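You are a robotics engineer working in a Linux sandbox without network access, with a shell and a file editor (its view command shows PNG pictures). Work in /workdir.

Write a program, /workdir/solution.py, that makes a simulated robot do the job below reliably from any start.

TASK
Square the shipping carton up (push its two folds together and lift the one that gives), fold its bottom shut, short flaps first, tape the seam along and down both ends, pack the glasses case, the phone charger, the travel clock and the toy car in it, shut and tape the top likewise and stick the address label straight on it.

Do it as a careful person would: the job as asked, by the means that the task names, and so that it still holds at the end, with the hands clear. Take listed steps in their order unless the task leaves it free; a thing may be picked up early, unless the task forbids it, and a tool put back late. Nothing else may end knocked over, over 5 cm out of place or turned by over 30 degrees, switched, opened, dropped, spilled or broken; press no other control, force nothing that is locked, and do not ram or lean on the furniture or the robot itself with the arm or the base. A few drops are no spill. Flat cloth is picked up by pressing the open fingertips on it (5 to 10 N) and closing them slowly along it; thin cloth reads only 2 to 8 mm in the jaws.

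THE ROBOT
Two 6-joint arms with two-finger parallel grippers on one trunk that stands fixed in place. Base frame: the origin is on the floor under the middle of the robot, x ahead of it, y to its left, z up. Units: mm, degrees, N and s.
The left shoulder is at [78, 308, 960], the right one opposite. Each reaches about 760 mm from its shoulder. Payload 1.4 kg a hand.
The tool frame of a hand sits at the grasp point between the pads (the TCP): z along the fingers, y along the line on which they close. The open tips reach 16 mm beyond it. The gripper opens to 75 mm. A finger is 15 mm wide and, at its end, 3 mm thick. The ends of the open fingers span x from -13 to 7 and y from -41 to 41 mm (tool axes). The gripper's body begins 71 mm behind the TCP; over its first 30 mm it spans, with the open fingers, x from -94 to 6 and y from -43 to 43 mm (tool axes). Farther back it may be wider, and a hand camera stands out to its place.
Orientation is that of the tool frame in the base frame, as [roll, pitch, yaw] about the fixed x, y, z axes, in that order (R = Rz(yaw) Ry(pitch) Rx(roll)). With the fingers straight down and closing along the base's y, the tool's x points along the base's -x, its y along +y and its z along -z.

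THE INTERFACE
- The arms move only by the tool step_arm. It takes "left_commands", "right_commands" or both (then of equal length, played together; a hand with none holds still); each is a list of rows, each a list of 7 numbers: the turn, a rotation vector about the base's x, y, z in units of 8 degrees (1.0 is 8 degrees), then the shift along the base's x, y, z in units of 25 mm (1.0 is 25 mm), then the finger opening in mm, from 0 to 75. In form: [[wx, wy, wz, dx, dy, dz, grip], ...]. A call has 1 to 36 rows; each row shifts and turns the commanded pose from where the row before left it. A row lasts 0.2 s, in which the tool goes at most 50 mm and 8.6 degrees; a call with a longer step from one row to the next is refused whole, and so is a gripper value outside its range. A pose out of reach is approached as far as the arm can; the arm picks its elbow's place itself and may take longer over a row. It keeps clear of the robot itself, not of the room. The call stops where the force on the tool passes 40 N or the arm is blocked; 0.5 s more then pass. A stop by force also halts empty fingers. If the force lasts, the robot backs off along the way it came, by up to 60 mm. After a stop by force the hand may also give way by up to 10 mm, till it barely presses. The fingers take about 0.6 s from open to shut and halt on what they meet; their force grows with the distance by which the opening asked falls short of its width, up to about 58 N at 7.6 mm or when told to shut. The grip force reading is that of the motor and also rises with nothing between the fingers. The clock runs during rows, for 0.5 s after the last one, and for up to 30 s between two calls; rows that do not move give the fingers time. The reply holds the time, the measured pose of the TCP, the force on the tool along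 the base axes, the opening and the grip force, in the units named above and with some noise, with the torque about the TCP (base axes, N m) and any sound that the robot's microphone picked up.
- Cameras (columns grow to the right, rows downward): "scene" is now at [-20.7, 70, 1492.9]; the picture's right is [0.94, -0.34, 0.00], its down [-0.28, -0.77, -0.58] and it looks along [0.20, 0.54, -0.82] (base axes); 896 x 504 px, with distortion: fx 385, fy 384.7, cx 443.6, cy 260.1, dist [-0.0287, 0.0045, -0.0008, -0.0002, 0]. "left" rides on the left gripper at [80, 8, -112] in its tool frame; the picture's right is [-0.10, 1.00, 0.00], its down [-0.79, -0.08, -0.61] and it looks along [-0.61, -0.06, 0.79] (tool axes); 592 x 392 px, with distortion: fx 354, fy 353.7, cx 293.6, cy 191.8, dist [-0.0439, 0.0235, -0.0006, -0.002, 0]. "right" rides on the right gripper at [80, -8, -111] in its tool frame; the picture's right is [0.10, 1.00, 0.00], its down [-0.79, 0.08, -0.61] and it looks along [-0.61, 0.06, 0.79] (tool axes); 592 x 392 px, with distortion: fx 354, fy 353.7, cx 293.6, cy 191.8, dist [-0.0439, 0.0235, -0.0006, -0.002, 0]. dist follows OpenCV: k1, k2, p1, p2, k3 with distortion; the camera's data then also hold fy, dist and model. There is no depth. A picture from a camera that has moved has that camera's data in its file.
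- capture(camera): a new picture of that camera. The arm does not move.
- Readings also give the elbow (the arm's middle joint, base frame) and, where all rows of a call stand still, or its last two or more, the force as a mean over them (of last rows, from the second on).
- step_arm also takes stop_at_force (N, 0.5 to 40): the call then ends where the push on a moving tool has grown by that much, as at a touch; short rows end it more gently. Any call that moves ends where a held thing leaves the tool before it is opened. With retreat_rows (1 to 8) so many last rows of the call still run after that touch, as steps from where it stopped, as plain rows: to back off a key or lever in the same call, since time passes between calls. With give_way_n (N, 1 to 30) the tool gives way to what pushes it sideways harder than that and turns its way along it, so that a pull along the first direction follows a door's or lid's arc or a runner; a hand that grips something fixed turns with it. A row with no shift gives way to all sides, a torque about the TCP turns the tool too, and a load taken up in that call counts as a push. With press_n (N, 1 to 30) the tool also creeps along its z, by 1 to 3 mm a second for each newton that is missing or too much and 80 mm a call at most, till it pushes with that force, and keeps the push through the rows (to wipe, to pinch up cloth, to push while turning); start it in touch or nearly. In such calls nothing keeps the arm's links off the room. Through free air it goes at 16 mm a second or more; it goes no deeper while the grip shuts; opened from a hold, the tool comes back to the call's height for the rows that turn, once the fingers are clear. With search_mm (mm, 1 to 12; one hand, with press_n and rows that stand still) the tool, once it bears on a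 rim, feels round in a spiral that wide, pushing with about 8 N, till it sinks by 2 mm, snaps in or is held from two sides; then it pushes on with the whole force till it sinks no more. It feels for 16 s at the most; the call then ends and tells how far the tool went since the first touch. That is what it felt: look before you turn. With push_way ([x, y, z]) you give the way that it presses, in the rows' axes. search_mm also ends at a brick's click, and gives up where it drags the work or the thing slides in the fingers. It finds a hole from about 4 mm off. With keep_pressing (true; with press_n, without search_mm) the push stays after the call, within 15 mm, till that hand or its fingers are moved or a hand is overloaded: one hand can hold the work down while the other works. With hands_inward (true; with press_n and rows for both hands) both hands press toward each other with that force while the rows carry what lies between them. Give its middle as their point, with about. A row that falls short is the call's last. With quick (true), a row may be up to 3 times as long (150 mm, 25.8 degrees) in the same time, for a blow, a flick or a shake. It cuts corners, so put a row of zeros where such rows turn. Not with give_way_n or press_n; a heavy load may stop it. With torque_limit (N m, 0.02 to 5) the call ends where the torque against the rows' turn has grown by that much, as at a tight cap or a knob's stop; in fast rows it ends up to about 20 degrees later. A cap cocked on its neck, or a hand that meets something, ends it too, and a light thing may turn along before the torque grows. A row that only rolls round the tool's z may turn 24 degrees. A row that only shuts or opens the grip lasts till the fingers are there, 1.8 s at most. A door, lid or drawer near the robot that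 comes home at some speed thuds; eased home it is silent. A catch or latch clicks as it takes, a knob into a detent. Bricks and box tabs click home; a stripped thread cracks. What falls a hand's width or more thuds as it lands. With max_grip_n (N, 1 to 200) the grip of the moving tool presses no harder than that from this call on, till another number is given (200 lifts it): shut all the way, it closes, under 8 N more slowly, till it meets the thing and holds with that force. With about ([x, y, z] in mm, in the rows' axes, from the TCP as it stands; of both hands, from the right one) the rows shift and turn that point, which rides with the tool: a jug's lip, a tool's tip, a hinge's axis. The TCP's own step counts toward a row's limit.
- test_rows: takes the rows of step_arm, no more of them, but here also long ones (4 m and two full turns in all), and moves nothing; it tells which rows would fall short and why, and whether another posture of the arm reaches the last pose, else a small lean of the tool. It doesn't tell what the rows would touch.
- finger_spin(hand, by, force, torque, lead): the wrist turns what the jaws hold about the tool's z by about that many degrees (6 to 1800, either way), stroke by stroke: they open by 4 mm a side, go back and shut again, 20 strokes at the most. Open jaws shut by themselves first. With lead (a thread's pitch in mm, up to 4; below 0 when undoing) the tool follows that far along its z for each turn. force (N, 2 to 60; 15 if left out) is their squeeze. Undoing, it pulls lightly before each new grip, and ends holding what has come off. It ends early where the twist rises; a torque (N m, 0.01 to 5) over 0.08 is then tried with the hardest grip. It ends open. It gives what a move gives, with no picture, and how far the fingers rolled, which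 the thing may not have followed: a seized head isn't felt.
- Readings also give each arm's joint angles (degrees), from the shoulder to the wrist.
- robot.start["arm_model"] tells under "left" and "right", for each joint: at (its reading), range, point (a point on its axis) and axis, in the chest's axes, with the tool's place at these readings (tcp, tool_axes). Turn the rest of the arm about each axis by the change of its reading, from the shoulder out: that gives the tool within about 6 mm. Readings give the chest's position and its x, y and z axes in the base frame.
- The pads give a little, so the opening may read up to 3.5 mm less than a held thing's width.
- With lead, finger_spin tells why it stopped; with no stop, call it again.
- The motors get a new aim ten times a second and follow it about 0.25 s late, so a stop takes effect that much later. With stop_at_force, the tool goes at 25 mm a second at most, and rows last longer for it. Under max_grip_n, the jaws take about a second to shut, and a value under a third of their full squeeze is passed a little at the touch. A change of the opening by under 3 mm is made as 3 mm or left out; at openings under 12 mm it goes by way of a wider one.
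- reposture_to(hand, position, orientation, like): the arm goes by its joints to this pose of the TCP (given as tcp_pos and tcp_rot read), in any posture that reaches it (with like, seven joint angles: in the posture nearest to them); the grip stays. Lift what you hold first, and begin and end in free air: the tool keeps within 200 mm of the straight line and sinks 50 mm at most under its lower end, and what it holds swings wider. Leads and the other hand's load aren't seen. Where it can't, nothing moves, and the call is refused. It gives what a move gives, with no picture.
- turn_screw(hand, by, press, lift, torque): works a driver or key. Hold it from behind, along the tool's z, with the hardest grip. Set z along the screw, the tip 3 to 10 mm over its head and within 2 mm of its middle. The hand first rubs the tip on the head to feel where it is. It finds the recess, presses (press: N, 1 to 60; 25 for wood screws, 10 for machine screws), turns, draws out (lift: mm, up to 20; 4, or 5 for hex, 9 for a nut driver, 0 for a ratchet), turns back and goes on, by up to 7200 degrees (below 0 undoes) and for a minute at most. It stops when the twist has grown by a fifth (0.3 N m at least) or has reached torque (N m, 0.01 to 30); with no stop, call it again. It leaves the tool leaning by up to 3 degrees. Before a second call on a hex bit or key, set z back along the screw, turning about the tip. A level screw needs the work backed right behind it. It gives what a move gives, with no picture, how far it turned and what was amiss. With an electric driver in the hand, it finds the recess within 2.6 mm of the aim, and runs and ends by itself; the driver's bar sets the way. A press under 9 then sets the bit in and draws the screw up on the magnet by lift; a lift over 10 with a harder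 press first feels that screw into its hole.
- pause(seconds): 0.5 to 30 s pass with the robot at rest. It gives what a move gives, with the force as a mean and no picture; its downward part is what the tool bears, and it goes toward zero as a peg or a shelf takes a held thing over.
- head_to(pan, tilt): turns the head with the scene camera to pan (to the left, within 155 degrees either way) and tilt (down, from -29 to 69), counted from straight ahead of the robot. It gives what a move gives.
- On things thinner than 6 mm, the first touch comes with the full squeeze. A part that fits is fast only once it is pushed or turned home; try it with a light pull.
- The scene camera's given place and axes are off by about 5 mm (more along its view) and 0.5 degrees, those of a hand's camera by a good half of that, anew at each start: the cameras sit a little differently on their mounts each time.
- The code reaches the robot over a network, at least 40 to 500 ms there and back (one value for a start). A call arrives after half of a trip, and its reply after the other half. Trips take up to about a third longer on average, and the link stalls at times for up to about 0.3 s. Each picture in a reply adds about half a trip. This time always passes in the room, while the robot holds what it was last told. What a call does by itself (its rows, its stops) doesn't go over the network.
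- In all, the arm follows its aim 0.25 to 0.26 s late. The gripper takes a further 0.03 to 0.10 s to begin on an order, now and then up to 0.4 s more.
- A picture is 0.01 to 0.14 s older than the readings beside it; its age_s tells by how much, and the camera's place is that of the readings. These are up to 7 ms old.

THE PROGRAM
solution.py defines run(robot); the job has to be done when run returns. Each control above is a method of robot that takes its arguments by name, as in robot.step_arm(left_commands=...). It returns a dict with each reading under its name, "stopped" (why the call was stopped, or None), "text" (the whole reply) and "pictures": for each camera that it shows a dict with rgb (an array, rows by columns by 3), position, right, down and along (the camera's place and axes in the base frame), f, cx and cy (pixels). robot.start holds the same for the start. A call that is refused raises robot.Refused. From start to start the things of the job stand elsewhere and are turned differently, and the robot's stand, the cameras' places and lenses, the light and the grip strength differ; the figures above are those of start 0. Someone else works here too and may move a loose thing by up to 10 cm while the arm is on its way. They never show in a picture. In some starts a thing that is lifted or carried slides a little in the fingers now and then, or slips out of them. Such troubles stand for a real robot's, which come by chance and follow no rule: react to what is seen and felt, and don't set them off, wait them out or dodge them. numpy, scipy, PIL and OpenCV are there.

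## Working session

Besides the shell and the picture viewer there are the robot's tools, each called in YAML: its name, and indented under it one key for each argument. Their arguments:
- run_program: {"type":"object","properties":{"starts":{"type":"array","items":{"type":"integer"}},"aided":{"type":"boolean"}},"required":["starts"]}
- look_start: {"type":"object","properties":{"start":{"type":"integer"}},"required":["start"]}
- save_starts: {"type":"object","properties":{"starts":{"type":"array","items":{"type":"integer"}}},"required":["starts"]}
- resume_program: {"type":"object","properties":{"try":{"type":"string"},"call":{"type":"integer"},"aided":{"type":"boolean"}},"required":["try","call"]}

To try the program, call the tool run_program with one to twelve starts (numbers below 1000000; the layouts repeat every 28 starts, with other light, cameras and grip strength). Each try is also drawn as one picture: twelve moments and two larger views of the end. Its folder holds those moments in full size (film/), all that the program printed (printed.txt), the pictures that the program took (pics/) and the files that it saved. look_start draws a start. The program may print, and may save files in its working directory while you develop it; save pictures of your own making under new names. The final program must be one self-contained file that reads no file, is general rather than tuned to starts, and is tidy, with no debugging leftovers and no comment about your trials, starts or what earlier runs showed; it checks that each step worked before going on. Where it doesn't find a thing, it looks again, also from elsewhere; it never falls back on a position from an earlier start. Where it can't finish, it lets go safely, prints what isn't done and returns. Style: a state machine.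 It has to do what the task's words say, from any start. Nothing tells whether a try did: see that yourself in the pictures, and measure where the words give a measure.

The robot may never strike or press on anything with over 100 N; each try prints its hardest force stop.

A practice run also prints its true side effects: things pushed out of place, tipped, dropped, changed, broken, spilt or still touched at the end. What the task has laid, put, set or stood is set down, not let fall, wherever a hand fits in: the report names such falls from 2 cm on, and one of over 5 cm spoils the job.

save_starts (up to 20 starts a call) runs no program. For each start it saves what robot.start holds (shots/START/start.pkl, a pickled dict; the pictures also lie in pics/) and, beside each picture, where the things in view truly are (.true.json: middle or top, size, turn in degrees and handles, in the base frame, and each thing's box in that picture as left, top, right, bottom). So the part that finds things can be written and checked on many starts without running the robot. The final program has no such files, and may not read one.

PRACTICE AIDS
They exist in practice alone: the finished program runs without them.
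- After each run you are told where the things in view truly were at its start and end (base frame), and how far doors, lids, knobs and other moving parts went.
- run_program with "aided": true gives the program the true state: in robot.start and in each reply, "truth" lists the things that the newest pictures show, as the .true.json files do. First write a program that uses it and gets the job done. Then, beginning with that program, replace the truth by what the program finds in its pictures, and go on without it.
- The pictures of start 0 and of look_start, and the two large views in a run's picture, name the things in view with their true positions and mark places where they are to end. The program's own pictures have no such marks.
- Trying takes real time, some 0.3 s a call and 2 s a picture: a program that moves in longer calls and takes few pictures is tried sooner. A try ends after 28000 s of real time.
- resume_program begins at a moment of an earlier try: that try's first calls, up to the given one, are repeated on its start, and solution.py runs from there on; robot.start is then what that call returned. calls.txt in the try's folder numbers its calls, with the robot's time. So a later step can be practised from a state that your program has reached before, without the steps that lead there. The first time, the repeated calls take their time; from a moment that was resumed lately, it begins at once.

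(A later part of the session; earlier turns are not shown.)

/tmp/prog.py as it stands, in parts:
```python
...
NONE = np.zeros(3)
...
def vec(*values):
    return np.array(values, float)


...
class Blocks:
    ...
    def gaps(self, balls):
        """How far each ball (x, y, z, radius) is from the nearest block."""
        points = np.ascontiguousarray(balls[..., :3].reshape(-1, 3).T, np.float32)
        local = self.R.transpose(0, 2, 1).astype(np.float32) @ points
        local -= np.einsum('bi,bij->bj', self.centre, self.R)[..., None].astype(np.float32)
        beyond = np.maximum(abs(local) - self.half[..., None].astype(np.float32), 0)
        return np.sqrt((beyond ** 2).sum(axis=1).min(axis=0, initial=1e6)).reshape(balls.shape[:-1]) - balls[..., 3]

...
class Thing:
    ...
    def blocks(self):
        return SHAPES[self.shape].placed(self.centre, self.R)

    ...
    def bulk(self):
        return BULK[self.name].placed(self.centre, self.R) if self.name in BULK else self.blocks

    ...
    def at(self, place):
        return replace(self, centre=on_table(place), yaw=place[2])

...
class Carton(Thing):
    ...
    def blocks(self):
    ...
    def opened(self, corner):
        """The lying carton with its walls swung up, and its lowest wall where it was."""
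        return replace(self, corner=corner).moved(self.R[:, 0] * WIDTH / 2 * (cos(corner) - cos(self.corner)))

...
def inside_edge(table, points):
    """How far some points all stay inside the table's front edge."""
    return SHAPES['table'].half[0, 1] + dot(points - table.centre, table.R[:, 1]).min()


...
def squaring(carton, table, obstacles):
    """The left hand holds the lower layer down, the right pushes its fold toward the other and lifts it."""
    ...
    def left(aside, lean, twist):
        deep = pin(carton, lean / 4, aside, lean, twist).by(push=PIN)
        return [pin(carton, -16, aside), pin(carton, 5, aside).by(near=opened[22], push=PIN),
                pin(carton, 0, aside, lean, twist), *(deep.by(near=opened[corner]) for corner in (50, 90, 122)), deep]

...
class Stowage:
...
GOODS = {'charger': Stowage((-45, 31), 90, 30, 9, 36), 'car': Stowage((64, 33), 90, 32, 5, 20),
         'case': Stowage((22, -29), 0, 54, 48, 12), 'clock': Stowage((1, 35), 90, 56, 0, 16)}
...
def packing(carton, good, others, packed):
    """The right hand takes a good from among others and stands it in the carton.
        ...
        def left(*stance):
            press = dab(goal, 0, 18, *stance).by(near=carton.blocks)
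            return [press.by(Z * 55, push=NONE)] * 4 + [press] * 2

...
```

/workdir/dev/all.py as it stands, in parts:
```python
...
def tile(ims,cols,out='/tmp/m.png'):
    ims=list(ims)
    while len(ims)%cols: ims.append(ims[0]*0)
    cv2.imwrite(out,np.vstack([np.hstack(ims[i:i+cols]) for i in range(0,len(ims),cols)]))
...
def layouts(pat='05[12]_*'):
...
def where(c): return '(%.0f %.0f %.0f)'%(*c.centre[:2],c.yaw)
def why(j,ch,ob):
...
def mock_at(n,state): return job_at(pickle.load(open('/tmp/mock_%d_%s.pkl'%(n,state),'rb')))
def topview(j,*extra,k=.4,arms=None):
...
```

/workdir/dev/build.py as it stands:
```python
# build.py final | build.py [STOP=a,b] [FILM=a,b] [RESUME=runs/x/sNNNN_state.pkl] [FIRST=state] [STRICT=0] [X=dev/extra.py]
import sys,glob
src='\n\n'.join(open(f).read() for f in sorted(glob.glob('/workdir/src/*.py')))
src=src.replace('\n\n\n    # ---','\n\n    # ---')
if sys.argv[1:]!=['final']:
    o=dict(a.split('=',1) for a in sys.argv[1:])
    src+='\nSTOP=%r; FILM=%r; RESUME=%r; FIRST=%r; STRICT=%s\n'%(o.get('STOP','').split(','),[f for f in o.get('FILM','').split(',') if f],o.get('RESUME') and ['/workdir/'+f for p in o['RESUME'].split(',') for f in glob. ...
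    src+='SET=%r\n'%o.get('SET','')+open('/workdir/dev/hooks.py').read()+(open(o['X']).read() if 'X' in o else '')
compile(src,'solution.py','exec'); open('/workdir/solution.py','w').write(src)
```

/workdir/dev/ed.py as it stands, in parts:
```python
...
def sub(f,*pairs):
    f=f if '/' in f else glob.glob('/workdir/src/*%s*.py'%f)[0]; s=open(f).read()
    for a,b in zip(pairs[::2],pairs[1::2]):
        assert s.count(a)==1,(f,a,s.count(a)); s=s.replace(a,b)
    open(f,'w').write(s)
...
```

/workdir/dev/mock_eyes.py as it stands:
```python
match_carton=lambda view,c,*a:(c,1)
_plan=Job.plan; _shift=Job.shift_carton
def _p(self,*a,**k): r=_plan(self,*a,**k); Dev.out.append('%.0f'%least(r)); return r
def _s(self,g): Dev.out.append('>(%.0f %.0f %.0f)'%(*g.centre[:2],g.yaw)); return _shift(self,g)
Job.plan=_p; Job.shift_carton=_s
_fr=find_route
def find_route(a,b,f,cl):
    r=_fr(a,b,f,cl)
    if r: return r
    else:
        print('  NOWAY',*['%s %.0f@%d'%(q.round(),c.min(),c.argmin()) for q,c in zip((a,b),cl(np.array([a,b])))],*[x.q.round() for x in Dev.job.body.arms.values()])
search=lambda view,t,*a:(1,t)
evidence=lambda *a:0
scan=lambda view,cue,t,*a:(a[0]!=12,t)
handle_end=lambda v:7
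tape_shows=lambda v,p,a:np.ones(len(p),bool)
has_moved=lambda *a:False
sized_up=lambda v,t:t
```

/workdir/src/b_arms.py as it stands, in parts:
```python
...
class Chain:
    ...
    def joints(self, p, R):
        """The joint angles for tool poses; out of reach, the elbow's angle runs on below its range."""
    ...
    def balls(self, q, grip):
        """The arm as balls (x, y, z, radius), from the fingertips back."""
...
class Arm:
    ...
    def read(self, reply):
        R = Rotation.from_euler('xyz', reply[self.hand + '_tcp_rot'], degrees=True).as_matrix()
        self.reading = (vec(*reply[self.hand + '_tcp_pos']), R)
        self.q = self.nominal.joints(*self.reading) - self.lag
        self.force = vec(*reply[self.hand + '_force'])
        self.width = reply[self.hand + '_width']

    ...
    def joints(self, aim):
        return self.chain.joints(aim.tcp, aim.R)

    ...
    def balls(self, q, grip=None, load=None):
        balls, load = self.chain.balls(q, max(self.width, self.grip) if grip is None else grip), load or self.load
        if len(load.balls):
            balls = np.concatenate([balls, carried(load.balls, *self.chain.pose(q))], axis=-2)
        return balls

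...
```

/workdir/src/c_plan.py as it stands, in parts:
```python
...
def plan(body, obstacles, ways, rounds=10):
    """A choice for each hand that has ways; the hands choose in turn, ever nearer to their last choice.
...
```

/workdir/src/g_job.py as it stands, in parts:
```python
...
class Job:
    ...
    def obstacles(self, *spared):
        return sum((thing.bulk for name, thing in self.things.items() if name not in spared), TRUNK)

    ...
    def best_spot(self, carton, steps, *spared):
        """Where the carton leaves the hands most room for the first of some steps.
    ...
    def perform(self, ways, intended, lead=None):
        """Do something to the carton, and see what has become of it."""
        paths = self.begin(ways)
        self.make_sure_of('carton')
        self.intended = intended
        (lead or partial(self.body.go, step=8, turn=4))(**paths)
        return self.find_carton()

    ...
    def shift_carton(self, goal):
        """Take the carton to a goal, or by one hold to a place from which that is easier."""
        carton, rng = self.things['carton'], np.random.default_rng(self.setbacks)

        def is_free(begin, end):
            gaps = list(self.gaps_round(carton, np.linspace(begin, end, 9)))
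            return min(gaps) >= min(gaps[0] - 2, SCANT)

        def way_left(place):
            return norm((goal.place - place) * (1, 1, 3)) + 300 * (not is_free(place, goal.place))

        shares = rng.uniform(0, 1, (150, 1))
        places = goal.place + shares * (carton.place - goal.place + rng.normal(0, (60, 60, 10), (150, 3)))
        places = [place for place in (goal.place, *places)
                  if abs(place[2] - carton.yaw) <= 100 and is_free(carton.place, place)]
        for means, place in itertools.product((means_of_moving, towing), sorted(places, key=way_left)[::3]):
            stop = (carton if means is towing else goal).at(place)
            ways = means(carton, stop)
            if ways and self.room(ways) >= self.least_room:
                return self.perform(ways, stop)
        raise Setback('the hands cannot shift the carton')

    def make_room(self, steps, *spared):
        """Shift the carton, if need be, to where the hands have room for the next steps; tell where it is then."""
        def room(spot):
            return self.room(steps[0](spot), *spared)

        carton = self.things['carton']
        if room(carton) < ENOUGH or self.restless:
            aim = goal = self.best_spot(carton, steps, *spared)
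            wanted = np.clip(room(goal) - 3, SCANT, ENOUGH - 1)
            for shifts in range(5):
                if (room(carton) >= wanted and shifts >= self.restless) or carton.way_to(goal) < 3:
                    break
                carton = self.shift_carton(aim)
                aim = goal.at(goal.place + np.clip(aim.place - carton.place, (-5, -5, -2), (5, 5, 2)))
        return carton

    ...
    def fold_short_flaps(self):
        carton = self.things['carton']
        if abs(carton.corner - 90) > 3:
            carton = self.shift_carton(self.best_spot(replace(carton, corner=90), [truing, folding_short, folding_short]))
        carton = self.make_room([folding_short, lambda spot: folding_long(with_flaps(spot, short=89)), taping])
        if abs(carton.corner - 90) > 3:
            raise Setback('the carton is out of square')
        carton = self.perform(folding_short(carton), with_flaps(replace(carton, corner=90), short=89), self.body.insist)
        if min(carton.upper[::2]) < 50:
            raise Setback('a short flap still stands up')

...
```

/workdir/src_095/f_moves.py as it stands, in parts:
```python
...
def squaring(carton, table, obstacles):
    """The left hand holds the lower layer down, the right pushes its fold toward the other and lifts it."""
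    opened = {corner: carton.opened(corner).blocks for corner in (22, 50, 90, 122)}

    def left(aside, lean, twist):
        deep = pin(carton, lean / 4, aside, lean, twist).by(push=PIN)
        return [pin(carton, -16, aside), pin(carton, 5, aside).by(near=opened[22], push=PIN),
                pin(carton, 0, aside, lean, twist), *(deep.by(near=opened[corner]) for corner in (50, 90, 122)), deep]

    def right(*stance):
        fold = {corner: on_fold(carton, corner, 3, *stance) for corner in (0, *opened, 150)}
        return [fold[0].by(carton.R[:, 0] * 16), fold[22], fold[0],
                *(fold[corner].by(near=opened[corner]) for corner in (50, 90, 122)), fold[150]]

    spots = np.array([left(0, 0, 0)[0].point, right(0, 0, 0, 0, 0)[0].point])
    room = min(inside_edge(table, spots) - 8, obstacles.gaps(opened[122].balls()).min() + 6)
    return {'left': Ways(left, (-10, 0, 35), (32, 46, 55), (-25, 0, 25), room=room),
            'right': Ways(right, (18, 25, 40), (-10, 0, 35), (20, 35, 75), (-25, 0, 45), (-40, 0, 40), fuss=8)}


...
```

```bash
cd /workdir && cat dev/ed.py dev/pk.py && cat dev/all.py && cat src/e_things.py
```

```text
import glob
def sub(f,*pairs):
    f=f if '/' in f else glob.glob('/workdir/src/*%s*.py'%f)[0]; s=open(f).read()
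    for a,b in zip(pairs[::2],pairs[1::2]):
        assert s.count(a)==1,(f,a,s.count(a)); s=s.replace(a,b)
    open(f,'w').write(s)
def put(f,text,after=None):
    """replace (or add) each def/class in text, at its indentation"""
    import re
    f=f if '/' in f else glob.glob('/workdir/src/*%s*.py'%f)[0]; L=open(f).read().rstrip('\n').split('\n')
    N=text.strip('\n').split('\n'); ind=len(N[0])-len(N[0].lstrip())
    def spans(L):
        out={}
        for i,l in enumerate(L):
            m=re.match(' {%d}(def|class) (\\w+)'%ind,l)
            if m:
                a=i
                while a and L[a-1].strip().startswith('@'): a-=1
                b=i+1
                while b<len(L) and (not L[b].strip() or len(L[b])-len(L[b].lstrip())>ind): b+=1
                while not L[b-1].strip(): b-=1
                out.setdefault(m[2],[]).append((a,b))
        return out
    for name,((a,b),) in spans(N).items():
        S=spans(L)
        if name in S: assert len(S[name])==1,name; (c,d),=S[name]; L[c:d]=N[a:b]
        else: d=S[after][-1][1] if after else len(L); L[d:d]=['']*(1 if ind else 2)+N[a:b]
        after=name
    open(f,'w').write('\n'.join(L)+'\n')
exec(open('/workdir/dev/all.py').read())
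for s,j in layouts():
    if sys.argv[1]!='all' and str(s) not in sys.argv[1].split(','): continue
    c=replace(j.things['carton'],lying=False,corner=90,lower=(90,)*4); t=time.time()
    for k,name in enumerate(GOODS):
        waiting=list(GOODS)[k+1:]
        def ways_at(spot,k=k): return packing(spot, j.things[list(GOODS)[k]], sum((j.things[o].bulk for o in list(GOODS)[k+1:]), j.things['tray'].bulk), list(GOODS)[:k])
        ob=j.obstacles('carton','tray',*GOODS); m=''
        if least(plan(j.body,ob,ways_at(c)))<12: c=j.best_spot(c,[partial(ways_at,k=i) for i in range(k,4)],'tray',*GOODS); m=where(c)
        ch=plan(j.body,ob,ways_at(c)); print(s if k==0 else '',name[:3]+m,why(j,ch,ob) if least(ch)<11 else '%.0f %d,%d'%(least(ch),*ch['right'].numbers[2:4]),end=' ')
    print('cpu %.0f'%(time.time()-t),flush=True)
# the program's sources in one namespace
import glob,sys,pickle,json,time
open('/tmp/prog.py','w').write('\n\n'.join(open(f).read() for f in sorted(glob.glob('/workdir/src/*.py')))+'\nSTOP=FILM=[];RESUME=None;TRUTH=0\n'+open('/workdir/dev/hooks.py').read())
exec(compile(open('/tmp/prog.py').read(),'/tmp/prog.py','exec')); Dev.log=sys.stdout
class Pic(dict):
    def __getitem__(s,k): v=dict.__getitem__(s,k); return cv2.imdecode(v,1) if k=='rgb' and v.ndim<3 else v
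def shots(run):
    f=open(run+'/shots.pkl','rb'); out=[]
    try:
        while 1: e=list(pickle.load(f)); e[2]=Pic(e[2]); out.append(e)
    except EOFError: return out
class Fake:
    class Refused(Exception): pass
    start=pickle.load(open('/workdir/shots/27/start.pkl','rb'))
    def capture(s,camera): return {'pictures':{camera:s.pic}}
def job_at(d,pic=None):
    j=Dev.job=Job(Fake()); thaw(j,copy.deepcopy(d)); j.robot.pic=pic; return j
def job_of(pattern): return job_at(pickle.load(open(sorted(glob.glob('/workdir/runs/'+pattern))[-1],'rb'))[2])
np.set_printoptions(precision=1,suppress=True,linewidth=200)
def draw(im,view,blocks,col=(0,255,0),k=1,sp=4):
    o=Outline(view,blocks,sp); P=o.points(blocks)
    for (x,y),s in zip((view.project(P)+.5)*k-.5,view.shows(P)):
        if abs(x)<1e4 and abs(y)<1e4: cv2.circle(im,(round(x),round(y)),0,col if s else (255,0,255),-1)
def big(rgb,k=1): return cv2.resize(np.ascontiguousarray(rgb[...,::-1]),None,fx=k,fy=k,interpolation=cv2.INTER_CUBIC)
def tile(ims,cols,out='/tmp/m.png'):
    ims=list(ims)
    while len(ims)%cols: ims.append(ims[0]*0)
    cv2.imwrite(out,np.vstack([np.hstack(ims[i:i+cols]) for i in range(0,len(ims),cols)]))
TRUE={'tray':'lost property tray','feeder':'label feeder','label':'address label','gun':'red tape gun','case':'glasses case','charger':'phone charger','clock':'travel clock','car':'toy car'}

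def layouts(pat='05[12]_*'):
    for run in sorted(glob.glob('/workdir/runs/'+pat),key=lambda r:int(r.split('start')[1])):
        s=int(run.split('start')[1]); f='/workdir/runs/layout%02d.pkl'%s
        if not os.path.exists(f):
            S=shots(run); j=job_at(S[-1][3]); T={t['name']:t for e in S[::-1] for t in e[4]}
            for n,t in TRUE.items():
                if t in T: j.things[n]=Thing(n,on_table(T[t]['centre']),T[t]['yaw'])
            pickle.dump({n:(t.centre,t.yaw) for n,t in j.things.items()},open(f,'wb'))
    for f in sorted(glob.glob('/workdir/runs/layout*.pkl')):
        j=Dev.job=Job(Fake()); j.things={n:(Carton if n=='carton' else Thing)(n,*t) for n,t in pickle.load(open(f,'rb')).items()}
        for a in j.body.arms.values(): a.q=PARKED.copy(); a.forget()
        yield int(f[-6:-4]),j
def brief(ch): return ' '.join('%s %.0f/%.0f %s'%(h[0],c.room,c.merit,c.numbers.round().astype(int)) for h,c in ch.items())
def where(c): return '(%.0f %.0f %.0f)'%(*c.centre[:2],c.yaw)
def why(j,ch,ob):
    out=[]
    for h,c in ch.items():
        arm=j.body.arms[h]; L=[]
        for k,a in enumerate(c.aims):
            q=arm.joints(a); b=arm.balls(q,a.grip,c.ways.load)
            for n,v in (('lo',(q-Q_LOW)*(3,3,.9,3,3,3)),('hi',(Q_HIGH-q)*3),('near',a.near.gaps(b[:len(LEEWAY)])+LEEWAY),('tab',TABLE.gaps(b[:len(LEEWAY)])+LEEWAY),('ob',ob.gaps(b)+5*(b[:,3]<18)))+((('arm',gaps_between(b,ch[OTHER[h]].balls[k])-6),) if len(ch)>1 else ()):
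                L.append((v.min(),n,v.argmin(),k))
        L.sort(); seen=[]
        for v,n,i,k in L:
            if n not in [s[1] for s in seen] and v<25 and len(seen)<3: seen.append((v,n,i,k))
        out.append('%s%s '%(h[0],c.numbers.round().astype(int))+' '.join('%.0f:%s%d@%d'%s for s in seen))
    return ' | '.join(out)
def mock_at(n,state): return job_at(pickle.load(open('/tmp/mock_%d_%s.pkl'%(n,state),'rb')))
def topview(j,*extra,k=.4,arms=None):
    im=np.full((int(1100*k),int(1500*k),3),255,np.uint8); P=lambda p:(int((750-p[1])*k),int((1000-p[0])*k))
    def box(B,col):
        for b in B.balls(6): cv2.circle(im,P(b),0,col,-1)
    box(TRUNK,(0,0,0))
    for n,t in j.things.items(): box(t.blocks if n=='table' else t.bulk,(0,100,200) if n=='carton' else (120,120,120))
    for c in extra: box(c.blocks,(0,170,0))
    for B in arms or []:
        for b in B: cv2.circle(im,P(b),max(1,int(b[3]*k)),(255,0,0),1)
    return im
# ---------------------------------------------------------------- the things

LENGTH, WIDTH, BOARD, FLAP, SLOT = 220.0, 150.0, 3.7, 76.0, 6.0
LONG_HINGE, SHORT_HINGE = 50.7, 46.8             # from the middle of the walls
LEAFLET_LEAN = 33.0

SHAPES = {
    'table': Blocks(upright((0, 0, -1), (1200, 820, 2))),
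    'leaflet': Blocks((rot(X, -LEAFLET_LEAN) @ Z * 148.5, rot(X, -LEAFLET_LEAN), (210, 1, 148.5))),
    'tray': Blocks(upright((0, 0, 13), (240, 200, 2))),
    'feeder': Blocks(upright((0, 10, 37), (120, 100, 74))),
    'label': Blocks(upright((0, 0, 74.5), (76, 114, 1))),
    'gun': Blocks(upright((-90, -17, 29), (125, 20, 30)),
                  *(upright((35, 8, 29), (108, 21.5, 50), yaw) for yaw in np.arange(0, 180, 22.5))),
    'case': rounded((0, 0, 22), vec(145, 54, 36), 9),
    'charger': Blocks(upright((0, 0, 31), (30, 42, 2))),
    'clock': rounded((0, 0, 32), vec(56, 28, 56), 5),
    'toppled clock': rounded((0, 0, 18), vec(56, 56, 28), 5),
    'car': Blocks(upright((0, 0, 22), (30, 75, 15)), upright((0, 7, 35), (26, 38, 12))),
}
# What is in the arms' way, where that is more; nothing is known of the room on either side of the table.
BULK = {
    'table': Blocks(upright((-700, -200, 0), (200, 1600, 2000)), upright((700, -200, 0), (200, 1600, 2000))),
    'tray': Blocks(upright((0, 0, 7), (240, 200, 14))),
    'feeder': Blocks(upright((0, 0, 37), (120, 118, 74))),
    'gun': SHAPES['gun'] + Blocks(upright((115, -30, 29), (82, 70, 58)), upright((35, -5, 29), (130, 90, 58))),
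    'charger': Blocks(upright((0, 0, 18), (30, 42, 28))),
    'car': Blocks(upright((0, 0, 23), (40, 76, 38))),
}
CUES = {'carton': brownness, 'table': colour, 'leaflet': whiteness, 'tray': colour, 'feeder': darkness,
        'label': whiteness, 'gun': brownness, 'case': leather, 'charger': whiteness, 'clock': tealness, 'car': redness}
# The scores from which a match in a view of the whole table is beyond doubt.
CONVINCING = dict.fromkeys(CUES, 0.52) | {'clock': 0.42, 'leaflet': 0.48, 'charger': 0.72, 'label': 0.7}


@dataclass
class Thing:
    """A rigid thing on the table."""
    name: str
    centre: np.ndarray
    yaw: float = 0.0
    toppled: bool = field(default=False, kw_only=True)

    @cached_property
    def R(self):
        return rot(Z, self.yaw)

    @property
    def shape(self):
        return 'toppled ' * self.toppled + self.name

    @property
    def stances(self):
        """The ways in which the thing may have come to rest."""
        stances = (replace(self, toppled=toppled) for toppled in (False, True))
        return [stance for stance in stances if not stance.toppled or stance.shape in SHAPES]

    @property
    def blocks(self):
        return SHAPES[self.shape].placed(self.centre, self.R)

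    @property
    def bulk(self):
        return BULK[self.name].placed(self.centre, self.R) if self.name in BULK else self.blocks

    @property
    def middle(self):
        outline = self.blocks.balls(10)[:, :3]
        return (outline.min(axis=0) + outline.max(axis=0)) / 2

    @property
    def place(self):
        return vec(*self.centre[:2], self.yaw)

    def at(self, place):
        return replace(self, centre=on_table(place), yaw=place[2])

    def point(self, *local):
        return self.centre + self.R @ local

    def way_to(self, other):
        """How far it is to another place, where a degree counts as two millimetres."""
        return math.hypot(norm(other.centre - self.centre), 2 * wrap(other.yaw - self.yaw))

    def moved(self, shift, turn=0.0):
        return replace(self, centre=self.centre + shift, yaw=self.yaw + turn)


@dataclass
class Flap:
    """The hinge of a flap: its middle, the ways along it, into the carton and up the open flap, and its length."""
    hinge: np.ndarray
    along: np.ndarray
    inward: np.ndarray
    up: np.ndarray
    length: float

    def radial(self, angle):
        return self.up * cos(angle) + self.inward * sin(angle)

    def normal(self, angle):
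        """The way that the flap's outer face looks."""
        return self.radial(angle - 90)

    def point(self, angle, radius, off=0.0, along=0.0):
        return self.hinge + self.radial(angle) * radius + self.normal(angle) * off + self.along * along

    def block(self, angle):
        return (self.point(angle, FLAP / 2), np.transpose([self.along, self.normal(angle), self.radial(angle)]),
                (self.length / 2, BOARD / 2, FLAP / 2))


@dataclass
class Carton(Thing):
    """The carton. Its centre is the spot of the table under its middle, and its x runs along its length.

    Its walls make the angle corner with each other. Its sides count from the end at +x to the left;
    upper and lower hold their flaps' angles. A lying carton's upper flaps point to its -y.
    """
    lying: bool = True
    corner: float = 2.0
    upper: tuple = (0, 0, 0, 0)
    lower: tuple = (0, 0, 0, 0)

    @cached_property
    def frame(self):
        """The middle of the walls, and axes with z toward the upper flaps."""
        if self.lying:
            return self.centre + Z * (BOARD + WIDTH / 2 * sin(self.corner)), self.R @ rot(X, 90)
        return self.centre + Z * (LONG_HINGE + (BOARD / 2 if any(self.lower) else FLAP)), self.R

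    def flap(self, side, end=1):
        middle, R = self.frame
        length, width = R[:, 0] * LENGTH, R @ heading(self.corner) * WIDTH
        out, along = ((length, width), (width, -length), (-length, -width), (-width, length))[side]
        inward, up = cross(R[:, 2], unit(along)), R[:, 2] * end
        hinge = middle + out / 2 - inward * BOARD / 2 + up * (LONG_HINGE if side % 2 else SHORT_HINGE)
        return Flap(hinge, unit(along), inward, up, norm(along) - SLOT)

    @cached_property
    def blocks(self):
        blocks = []
        for side in range(4):
            upper, lower = self.flap(side), self.flap(side, -1)
            blocks += [upper.block(self.upper[side]), lower.block(self.lower[side]),
                       ((upper.hinge + lower.hinge) / 2, np.transpose([upper.along, upper.inward, upper.up]),
                        ((upper.length + SLOT) / 2, BOARD / 2, norm(upper.hinge - lower.hinge) / 2))]
        return Blocks(*blocks)

    @property
    def slack(self):
        """Whether the walls are up, but free to swing out of square."""
        return self.corner > 10 and not any(self.lower) and max(self.upper) < 60

    def with_flap(self, side, angle):
        return replace(self, upper=(*self.upper[:side], angle, *self.upper[side + 1:]))

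    def opened(self, corner):
        """The lying carton with its walls swung up, and its lowest wall where it was."""
        return replace(self, corner=corner).moved(self.R[:, 0] * WIDTH / 2 * (cos(corner) - cos(self.corner)))

    def end_for_end(self):
        """The same standing carton, with its sides counted from the other end."""
        upper, lower = (angles[2:] + angles[:2] for angles in (self.upper, self.lower))
        return replace(self, yaw=self.yaw + (180 if self.yaw < -50 else -180), upper=upper, lower=lower)

    def tipped(self):
        """The carton after a quarter turn that takes its top to its +y."""
        if self.lying:
            return replace(self, lying=False)
        upper, lower = (tuple(angles[side] for side in (0, 3, 2, 1)) for angles in (self.lower, self.upper))
        return replace(self, lying=True, upper=upper, lower=lower, corner=180 - self.corner)

    def on_way(self, goal, share, lift):
        """The carton in the hands, part of the way to a goal; to one a quarter turn on, it rolls over an edge."""
        middle = self.frame[0] + (goal.frame[0] - self.frame[0]) * share
        turn = rot(Z, (goal.yaw - self.yaw) * share)
        held = replace(self, corner=self.corner + (goal.corner - self.corner) * share)
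        if goal.lying != self.lying:
            first, last = self.frame[0] - self.centre, goal.frame[0] - goal.centre
            edge, last_edge = self.centre + self.R[:, 1] * last[2], goal.centre - goal.R[:, 1] * first[2]
            turn = turn @ rot(self.R[:, 0], -90 * share)
            middle = edge + (last_edge - edge) * min(1, 2 * share) + turn @ (self.frame[0] - edge)
        held.frame = (middle + Z * lift, turn @ self.frame[1])
        return held


def on_table(point):
    return vec(point[0], point[1], TABLE_TOP)


def inside_edge(table, points):
    """How far some points all stay inside the table's front edge."""
    return SHAPES['table'].half[0, 1] + dot(points - table.centre, table.R[:, 1]).min()


def refine(view, thing, cue, reaches=(5, 3, 2), covers=Blocks()):
    """A thing's exact place, from a near guess, and the share of its outline that shows there."""
    def placed(changes):
        return thing.moved(vec(*changes[:2], 0), changes[2])

    spacing = max(3.0, thing.blocks.half.max() / 30)
    changes, shares = fit_edges(lambda changes: [(view, placed(changes).blocks)], [cue], vec(15, 15, 8),
                                reaches, spacing, covers)
    return placed(changes), shares[0]


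def sized_up(view, thing):
    """A thing that is seen from near, at the height that its size in the picture tells."""
    def placed(changes):
        return thing.moved(changes[:3], changes[3])

    return placed(fit_edges(lambda changes: [(view, placed(changes).blocks)], [CUES[thing.name](view)],
                            vec(15, 15, 15, 8), (8, 5, 3, 2), 3)[0])


def search(view, thing, seeds, radius, yaws, stride=5.0):
    """The best match of a thing near any of the seeds, with its score."""
    cue = CUES[thing.name](view)
    score, found = max((scan(view, cue, replace(stance, centre=on_table(seed)), radius, yaws, stride)
                        for seed in seeds for stance in thing.stances), key=lambda match: match[0])
    return score, refine(view, found, cue, (stride + 1, 3, 2))[0]


def has_moved(view, thing):
    """Whether a thing shows clearly better somewhere else than at its place."""
    cue, turns = (cardboard(view), vec(0)) if thing.name == 'carton' else (CUES[thing.name](view), vec(0, 180))
    here, elsewhere = (scan(view, cue, thing, radius, thing.yaw + turns, 6)[0] for radius in (6, 108))
    return elsewhere - here > np.clip(0.47 - here, 0.13, 0.25)


def match_carton(view, guess, radius, turn):
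    """The carton's place and shape near a guess, and the share of its outline that shows there."""
    cue = cardboard(view)
    sprung = [10 < angle < 89.5 for angle in guess.upper]

    def fitted(carton, flaps, reaches):
        def changed(by):
            shaped = replace(carton, corner=carton.corner + by[3], upper=tuple(carton.upper + by[4:8]))
            return shaped.moved(vec(*by[:2], 0), by[2])

        def model(by):
            bent = changed(by)
            frame, bent = bent.frame, replace(bent, lower=tuple(carton.lower + by[8:]))
            bent.frame = frame
            return [(view, bent.blocks)]

        on_flaps = not carton.lying and not any(carton.lower)
        spread = vec(15, 15, 8, 10 * carton.slack, *flaps * vec(*sprung), *[flaps * on_flaps] * 4) + 0.001
        changes, shares = fit_edges(model, [cue], spread, reaches)
        return changed(changes), shares[0]

    corners = [corner for corner in range(18, 125, 14) if abs(corner - guess.corner) < 2.5 * turn]
    yaws = guess.yaw + np.arange(-turn, turn + 1, 6)
    matches = sorted((scan(view, cue, replace(guess, corner=corner), radius, yaws, 9)
                      for corner in (corners if guess.slack else [guess.corner])), key=lambda match: -match[0])
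    carton = max((fitted(match, 0, (8, 5, 3)) for _, match in matches[:3]), key=lambda fit: fit[1])[0]
    for side in (3, 1, 0, 2):
        if sprung[side]:
            carton = max((carton.with_flap(side, angle) for angle in range(-6, 90, 4)),
                         key=lambda other: evidence(view, cue, other.blocks) - abs(other.upper[side] - guess.upper[side]) / 8)
    return fitted(carton, 3, (4, 3, 2))


def survey(view):
    """All things on the table as one view shows them, each with the score of its match."""
    found = {}

    def find(thing, seeds, radius, yaws, stride):
        found[thing.name] = search(view, thing, seeds, radius, yaws, stride)
        return found[thing.name][1]

    carton = find(Carton('carton', NONE), blobs(view, brownness(view), 750, 300), 48, range(0, 180, 4), 8)
    find(Thing('gun', NONE), blobs(view, redness(view), 790, 110, 3), 56, range(0, 360, 8), 8)
    clock = find(Thing('clock', NONE), blobs(view, tealness(view), 780, 50, 3), 15, range(0, 180, 8), 3)
    case = find(Thing('case', NONE), [clock.centre], 160, range(0, 180, 6), 5)
    find(Thing('car', NONE), [clock.centre], 160, range(0, 180, 8), 4)
    tray = find(Thing('tray', NONE), [(clock.centre + case.centre) / 2], 45, range(0, 180, 2), 3)
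    find(Thing('charger', NONE), [tray.centre], 110, range(0, 180, 10), 4)
    print_closed = cv2.morphologyEx(whiteness(view), cv2.MORPH_CLOSE, np.ones((5, 5)))
    label = find(Thing('label', NONE), blobs(view, print_closed, 815, 80, 12), 20, range(0, 180, 5), 4)
    find(Thing('feeder', NONE), [label.centre], 36, [label.yaw, label.yaw - 180], 4)
    leaflet = find(Thing('leaflet', NONE), [carton.centre + X * 200], 320, range(-150, -30, 3), 8)
    find(Thing('table', NONE), [leaflet.centre], 120, leaflet.yaw + np.arange(-15, 15), 6)
    found['carton'] = found['carton'][0], min((carton, carton.moved(NONE, -180)), key=lambda c: slot_light(view, c))
    return found


def slot_light(view, carton):
    """How light a view is where a flat carton has its two dark slots."""
    slots = [carton.flap(1, end).point(0, radius, BOARD / 2, LENGTH / 2 + aside)
             for end in (1, -1) for radius in range(10, 70, 5) for aside in range(-6, 7)]
    return sample(whiteness(view), view.project(np.array(slots))).reshape(-1, 13).min(axis=1).mean()


def tape_shows(view, points, across):
    """At which points the tape's deeper colour shows to both sides, against the card farther out."""
    patches = points[:, None] + across * vec(-44, -38, 38, 44, -13, -9, -5, 5, 9, 13)[:, None]
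    card, one, other = (np.median(tints, axis=1)
                        for tints in np.hsplit(sample(brownness(view), view.project(patches))[..., 0], (4, 7)))
    return np.minimum(one, other) - card > 0.35


def handle_end(view):
    """How far the gun's handle stands up in the jaws, in degrees, by where the hand's camera shows its corner."""
    crimson = cv2.GaussianBlur(view.light @ vec(1, -2, 1), (0, 0), 3) > 0.5
    _, parts, sizes, _ = cv2.connectedComponentsWithStats(crimson.astype(np.uint8))
    if sizes[1:, cv2.CC_STAT_AREA].max(initial=0) < 4000:
        raise Setback('the tape gun is not in the hand')
    rows, columns = np.nonzero(parts == 1 + sizes[1:, cv2.CC_STAT_AREA].argmax())
    return rows[np.argsort(2 * columns - rows)[:200]].mean() / (0.059 * view.K[1, 1])


def prong_lines(view, charger):
    """How clearly fine lines show where a charger has its prongs."""
    patch = np.array([[charger.point(x, y, 18) for x in range(-10, 11)] for y in range(26, 36, 2)])
    return abs(np.diff(sample(view.light, view.project(patch))[..., 1].mean(axis=0), 2)).mean()
```

```bash
cd /workdir && cat > /tmp/e.py <<'E'
exec(open('/workdir/dev/ed.py').read())
sub('g_job','"""Take the carton to a goal, or by one hold to a place from which that is easier."""','"""Take the carton to a goal, or to a place from which that is easier; tell by how much it stayed behind."""',
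'return self.perform(ways, stop)','return stop.place - self.perform(ways, stop).place',
'''            aim = goal = self.best_spot(carton, steps, *spared)
''','''            goal, behind = self.best_spot(carton, steps, *spared), NONE
''',
'''                carton = self.shift_carton(aim)
                aim = goal.at(goal.place + np.clip(aim.place - carton.place, (-5, -5, -2), (5, 5, 2)))
''','''                behind = self.shift_carton(goal.at(goal.place + np.clip(behind, (-5, -5, -2), (5, 5, 2))))
                carton = self.things['carton']
''','carton = self.shift_carton(self.best_spot(replace','self.shift_carton(self.best_spot(replace')
E
python3 /tmp/e.py; cat > /tmp/t.py <<'E'
exec(open('/workdir/dev/all.py').read())
j=mock_at(13,'pack'); c=j.things['carton']; print(j.packed,where(c),{n:where(t) for n,t in j.things.items()})
waiting=[n for n in GOODS if n not in j.packed]
def ways_at(spot,k=0): return packing(spot,j.things[waiting[k]],sum((j.things[o].bulk for o in waiting[k+1:]),j.things['tray'].bulk),j.packed+waiting[:k])
ob=j.obstacles('carton','tray',*waiting)
ch=plan(j.body,ob,ways_at(c)); print(why(j,ch,ob))
for sb in range(3):
    j.setbacks=sb; t=time.time(); g=j.best_spot(c,[partial(ways_at,k=k) for k in range(len(waiting))],'tray',*waiting); ch=plan(j.body,ob,ways_at(g)); print(where(g),why(j,ch,ob),time.time()-t)
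E
python3 /tmp/t.py
```

```text
['charger', 'car'] (367 -127 -49) {'carton': '(367 -127 -49)', 'clock': '(303 -416 90)', 'case': '(209 -406 87)', 'tray': '(255 -410 85)', 'label': '(490 -402 -94)', 'feeder': '(516 -404 -94)', 'leaflet': '(574 -67 -107)', 'table': '(641 -83 -104)', 'gun': '(522 316 -11)'}
r[ 11 -11   4  -5  47   0  16] 4:near22@2 5:ob16@1
(367 -127 -49) r[ 11 -11   4  -5  47   0  16] 4:near22@2 5:ob16@1 54.901084184646606
(367 -127 -49) r[ 11 -11   4  -5  47   0  16] 4:near22@2 5:ob16@1 58.10812520980835
(367 -127 -49) r[ 11 -11   4  -5  47   0  16] 4:near22@2 5:ob16@1 57.529619455337524
```

```bash
cd /workdir && python3 dev/build.py STRICT=6 STOP=tip_over && (timeout 1100 python3 dev/mock.py 1,2,3,4,5,6,7,8,9,10,11,12,13,14 > /tmp/m1.txt 2>&1 & timeout 1100 python3 dev/mock.py 15,16,17,18,19,20,21,22,23,24,25,26,27 > /tmp/m2.txt 2>&1; wait; cat /tmp/m1.txt /tmp/m2.txt | grep -v NOWAY)
```

```text
1 |su 13 sim 65 cpu 1
2 |su >(537 135 -68) 25 17 sim 80 cpu 29
3 |su 13 sim 67 cpu 1
4 |su >(457 250 -64) 25 14 sim 81 cpu 19
5 |su >(473 -1 -107) 25 17 sim 79 cpu 21
6 |su >(531 -21 -118) 25 17 sim 79 cpu 19
7 |su >(514 172 -113) 25 17 sim 81 cpu 26
8 |su 17 sim 66 cpu 1
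9 |su 6 sim 67 cpu 22
10 |su >(469 6 -46) 25 >(469 6 -46) 25 >(469 6 -46) 25 >(469 6 -46) 25 17 sim 118 cpu 24
11 |su 17 sim 66 cpu 1
12 |su >(498 -25 -58) 25 17 sim 83 cpu 19
13 |su 11 sim 66 cpu 22
14 |su >(461 200 -70) 25 6 sim 82 cpu 29
15 |su >(485 190 -60) 25 >(485 190 -60) 25 6 sim 95 cpu 32
16 |su >(471 198 -61) 25 17 sim 82 cpu 17
17 |su 17 sim 66 cpu 1
18 |su 14 sim 66 cpu 1
19 |su >(545 151 -113) 25 17 sim 80 cpu 28
20 |su 16 sim 66 cpu 1
21 |su >(487 196 -65) 25 17 sim 82 cpu 20
22 |su >(450 -130 -85) 25 15 sim 81 cpu 28
23 |su 17 sim 66 cpu 1
24 |su >(463 198 -71) 25 6 sim 82 cpu 28
25 |su >(495 -55 -73) 25 17 sim 80 cpu 23
Traceback (most recent call last):
  File "/workdir/dev/mock.py", line 22, in <module>
    j=Dev.job=Job(Mock()); j.things={k:(Carton if k=='carton' else Thing)(k,*t) for k,t in pickle.load(open('/workdir/runs/layout%02d.pkl'%n,'rb')).items()}
                                                                                                       ~~~~^^^^^^^^^^^^^^^^^^^^^^^^^^^^^^^^^^^^^^^
FileNotFoundError: [Errno 2] No such file or directory: '/workdir/runs/layout26.pkl'
```

```bash
cd /workdir && ls runs/layout*.pkl | wc -l; cat > /tmp/t.py <<'E'
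exec(open('/workdir/dev/all.py').read())
P={14:(461,200,-70),15:(485,190,-60),24:(463,198,-71),9:None,13:None,2:(537,135,-68)}
for s,j in layouts():
    if s not in P: continue
    c=j.things['carton']; c0=c; c=c.at(vec(*P[s])) if P[s] else c; ob=j.obstacles('carton'); w=squaring(c,j.things['table'],ob)
    ch=plan(j.body,ob,w); print(s,where(c0),where(c),'room',w['left'].room,why(j,ch,ob),'elbow',max(j.body.left.joints(a)[2] for a in ch['left'].aims))
E
python3 /tmp/t.py
```

```text
26
2 (526 128 -58) (537 135 -68) room 18.818688657646533 l[ 7 46  0] 17:near12@1 | r[29 30 44 37 26] 25:lo2@4 elbow 132.37882164397047
9 (465 155 -87) (465 155 -87) room 6.0 l[-4 44 -4] 9:ob26@2 13:near12@1 | r[18  2 42 13  2] 9:ob5@0 14:lo2@4 25:near5@3 elbow 156.8479516125759
13 (383 33 -125) (383 33 -125) room 11.472368883803313 l[ 33  34 -12] 11:lo5@0 14:near30@4 17:ob27@3 | r[ 18 -10  48 -14  -1] 15:ob27@0 24:near5@3 elbow 156.24874271093694
14 (416 183 -93) (461 200 -70) room 6.0 l[ 0 46  0] 6:ob26@2 14:arm18@6 14:near12@1 | r[18 16 44 28  1] 12:ob5@0 12:lo2@3 14:arm27@6 elbow 151.56327417301875
15 (501 223 14) (485 190 -60) room 6.0 l[ 0 46  0] 14:near12@1 | r[19 33 50 40 25] 24:lo2@3 24:ob7@0 24:near5@3 elbow 132.4725105040425
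24 (392 153 -71) (463 198 -71) room 6.0 l[ 0 46  0] 7:ob26@2 14:near12@1 17:arm21@6 | r[18 16 50 23  1] 12:ob5@0 14:lo2@4 17:arm27@6 elbow 152.2013215884024
```

```bash
cd /workdir && cat > /tmp/t.py <<'E'
exec(open('/workdir/dev/all.py').read())
P={14:(461,200,-70),15:(485,190,-60),24:(463,198,-71),9:None}
ims=[]
for s,j in layouts():
    if s not in P: continue
    c=j.things['carton']; c0=c; c=c.at(vec(*P[s])) if P[s] else c; ob=j.obstacles('carton'); w=squaring(c,j.things['table'],ob)
    print(s,{n:[round(t.bulk.gaps(c.opened(a).blocks.balls()).min()) for a in (2,90,122,150)] for n,t in j.things.items() if n!='carton' and t.bulk.gaps(c.opened(122).blocks.balls()).min()<30})
    ims.append(topview(j,c.opened(122)))
tile(ims,2)
E
python3 /tmp/t.py
```

```text
9 {'gun': [24, 17, 0, 0]}
14 {'gun': [29, 21, 0, 0]}
15 {'gun': [5, 0, 0, 0]}
24 {'gun': [20, 11, 0, 0]}
```

View /tmp/m.png

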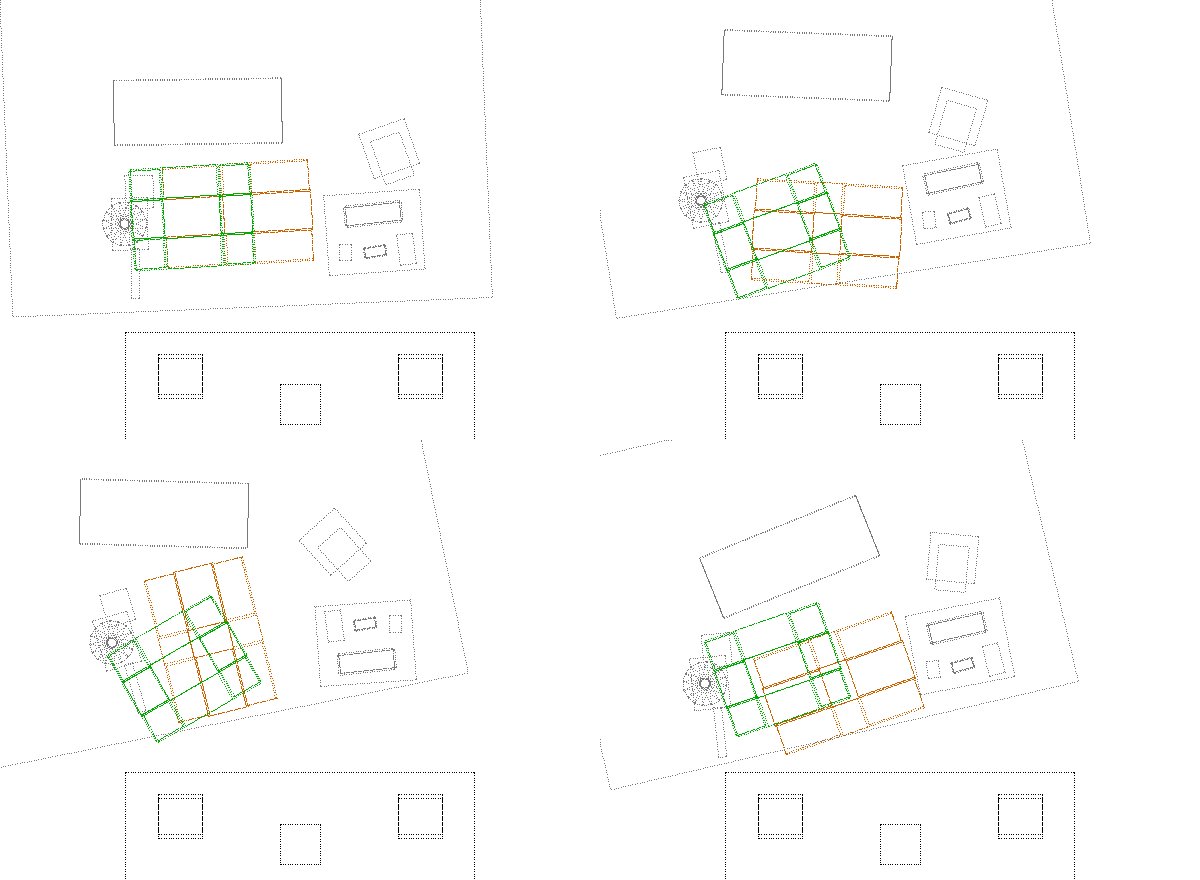

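```bash
cd /workdir && cat > /tmp/e.py <<'E'
exec(open('/workdir/dev/ed.py').read())
sub('f_moves','''    room = min(inside_edge(table, spots) - 8, obstacles.gaps(opened[122].balls()).min() + 6)
''','''    square, swung_over = (obstacles.gaps(opened[corner].balls()).min() for corner in (90, 122))
    room = min(inside_edge(table, spots) - 8, swung_over + 0.3 * square + 2)
''')
E
python3 /tmp/e.py; for s in 65 70 71; do grep -A14 "== square_up" runs/095_start$s/log.txt | grep "seen\|plan" | head -4; done; python3 dev/build.py STRICT=6 STOP=tip_over && (timeout 1100 python3 dev/mock.py 2,4,9,10,14 > /tmp/m1.txt 2>&1 & timeout 1100 python3 dev/mock.py 15,16,21,24,27 > /tmp/m2.txt 2>&1; wait; cat /tmp/m1.txt /tmp/m2.txt | grep -v NOWAY); ls runs | grep "start\(26\|54\)$"
```

```text
  plan l 25/25 [120   0   0   0 180] r 25/24 [126  -4   7 -14 145]
  seen 64 (455 145 -99.3) L c2 [0 0 0 0] -> (468 144 -101.6) L c2 [0 0 0 0] 1.00  
  seen 64 (468 153 -86.5) L c2 [0 0 0 0] -> (468 144 -101.6) L c2 [0 0 0 0] 1.00  
  plan l 25/25 [120   0   0   0 180] r 25/25 [124   2   5  -7 169]
  plan l 25/25 [120   0   0   0 180] r 25/22 [126  -9  12  -4 137]
  seen 60 (453 198 -83.5) L c2 [0 0 0 0] -> (450 202 -83.8) L c2 [0 0 0 0] 0.99  
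  seen 60 (413 185 -93.2) L c2 [0 0 0 0] -> (450 202 -83.8) L c2 [0 0 0 0] 0.99  
  plan l 13/10 [-4 37 -8] r 19/16 [19  8 47 17 23]
  plan l 25/25 [121  -8   2   0 172] r 25/4 [140  -7  40  69 151]
  seen 64 (472 177 -69.1) L c2 [0 0 0 0] -> (427 137 -78.7) L c2 [0 0 0 0] 0.40 err [-17.   3.  -0.] -78.7 
  seen 64 (504 224 14.5) L c2 [0 0 0 0] -> (506 208 0.8) L c2 [0 0 0 0] 1.00 err [ 2. -1. -0.] 0.8 
  plan l 25/24 [116 -10   4  -5 168] r 25/9 [138  -4  33  64 148]
2 |su >(539 157 -83) 25 17 sim 81 cpu 32
4 |su >(457 250 -64) 25 14 sim 81 cpu 20
9 |su 7 sim 67 cpu 17
10 |su >(466 10 -106) 25 15 sim 79 cpu 19
14 |su >(458 203 -77) 25 12 sim 81 cpu 26
15 |su >(457 182 -84) 24 >(457 182 -84) 25 11 sim 97 cpu 31
16 |su >(471 198 -61) 25 17 sim 82 cpu 17
21 |su >(487 196 -65) 25 17 sim 82 cpu 20
24 |su >(450 195 -78) 25 13 sim 81 cpu 26
27 |su 17 sim 66 cpu 1
094_start54
```

```bash
cd /workdir && for s in 66 69 70 71 72 76; do ls runs/095_start$s/s0*.pkl | sed 's/.*\/s0//;s/.pkl//' | tr '\n' ' '; echo; done; python3 dev/build.py STRICT=4 RESUME='095_start71/s0605*'
```

```text
000_look_round 006_calibrate 053_square_up 073_recover 081_square_up 084_recover 092_square_up 095_recover 103_square_up 
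000_look_round 006_calibrate 053_square_up 059_recover 067_square_up 074_recover 082_square_up 112_recover 121_square_up 
000_look_round 006_calibrate 053_square_up 088_tip_over 105_fold_short_flaps 134_fold_long_flaps 172_tape 219_tape 283_recover 296_tape 348_recover 356_tape 403_recover 411_tape 
000_look_round 006_calibrate 053_square_up 125_tip_over 134_fold_short_flaps 166_fold_long_flaps 206_tape 249_tape 300_tip_over 325_tip_over 334_pack 365_pack 390_pack 410_pack 433_fold_short_flaps 458_fold_long_flaps 488_tape 539_tape 601_tidy_gun 605_take_label 621_stick_label 639_smooth_label 658_end 
000_look_round 006_calibrate 053_square_up 092_tip_over 104_fold_short_flaps 113_recover 121_fold_short_flaps 128_recover 136_fold_short_flaps 143_recover 151_fold_short_flaps 
000_look_round 006_calibrate 053_square_up 091_tip_over 113_fold_short_flaps 147_fold_long_flaps 188_tape 208_recover 217_tape 263_tape 322_tip_over 342_tip_over 353_pack 383_pack 396_recover 405_pack 421_recover 430_pack 457_pack 493_pack 523_fold_short_flaps 554_fold_long_flaps 587_tape 625_tape 694_recover 702_tape 743_tidy_gun 746_take_label 760_stick_label 772_recover 780_take_label 804_recover 812_take_label 849_recover 857_take_label 
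```

resume_program:
  try: "095_start71"
  call: 605
  aided: true

```text
start 71: the program ran to its end; ended at 1725 s after 110 calls; force stops 0; side effects: none; picture: runs/096_start71/film.png
truly, at the start (base frame, mm): shipping carton middle [429.0, 206.0, 742.0], turned 14.0 degrees; glasses case middle [446.0, -167.0, 762.0], turned 96.0 degrees; shipping carton inside top [440.0, 163.0, 818.0], turned 14.0 degrees; phone charger middle [541.0, -239.0, 758.0], turned 90.0 degrees; travel clock middle [540.0, -164.0, 772.0], turned 99.0 degrees; toy car middle [535.0, -86.0, 763.0], turned 97.0 degrees; address label middle [714.0, -111.0, 815.0], turned -48.0 degrees; shipping carton left wall middle [395.0, 198.0, 748.0], turned to 2.0 degrees (shut 90.0, open 0.0); shipping carton left top flap middle [375.0, 280.0, 748.0], turned to 0.0 degrees (shut 90.0, open 0.0); shipping carton left bottom flap middle [415.0, 115.0, 748.0], turned to 0.0 degrees (shut 90.0, open 0.0); shipping carton front top flap middle [408.0, 292.0, 742.0], turned to 0.0 degrees (shut 90.0, open 0.0); shipping carton front bottom flap middle [450.0, 120.0, 742.0], turned to 0.0 degrees (shut 90.0, open 0.0); shipping carton back wall middle [575.0, 241.0, 751.0], turned to 178.0 degrees (shut 90.0, open 0.0); shipping carton back top flap middle [554.0, 328.0, 751.0], turned to 0.0 degrees (shut 90.0, open 0.0); shipping carton back bottom flap middle [596.0, 155.0, 751.0], turned to 0.0 degrees (shut 90.0, open 0.0); red tape gun middle [462.0, 453.0, 769.0], turned 16.0 degrees
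truly, at the end (base frame, mm): address label middle [606.0, 50.0, 845.0], turned 46.0 degrees
truly, parts that move: shipping carton left wall turns from 90 (shut) to 0 (open) degrees: 2 at the start, 2 to 135 on the way, 87.4 at the end; shipping carton left top flap turns from 90 (shut) to 0 (open) degrees: 0 at the start, -0.6 to 131.8 on the way, 90 at the end; shipping carton left bottom flap turns from 90 (shut) to 0 (open) degrees: 0 at the start, 0 to 164.3 on the way, 89.7 at the end; shipping carton front top flap turns from 90 (shut) to 0 (open) degrees: 0 at the start, -0.8 to 90.3 on the way, 90.2 at the end; shipping carton front bottom flap turns from 90 (shut) to 0 (open) degrees: 0 at the start, 0 to 90.3 on the way, 90 at the end; shipping carton back wall turns from 90 (shut) to 0 (open) degrees: 178 at the start, 45 to 178 on the way, 92.6 at the end; shipping carton back top flap turns from 90 (shut) to 0 (open) degrees: 0 at the start, -5 to 90.3 on the way, 90.3 at the end; shipping carton back bottom flap turns from 90 (shut) to 0 (open) degrees: 0 at the start, -1 to 90.3 on the way, 90 at the end
637 smooth_label the label is not on the carton
676 smooth_label the hands have no room
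689 smooth_label the hands have no room
702 smooth_label the hands have no room
715 smooth_label the hands have no room
```

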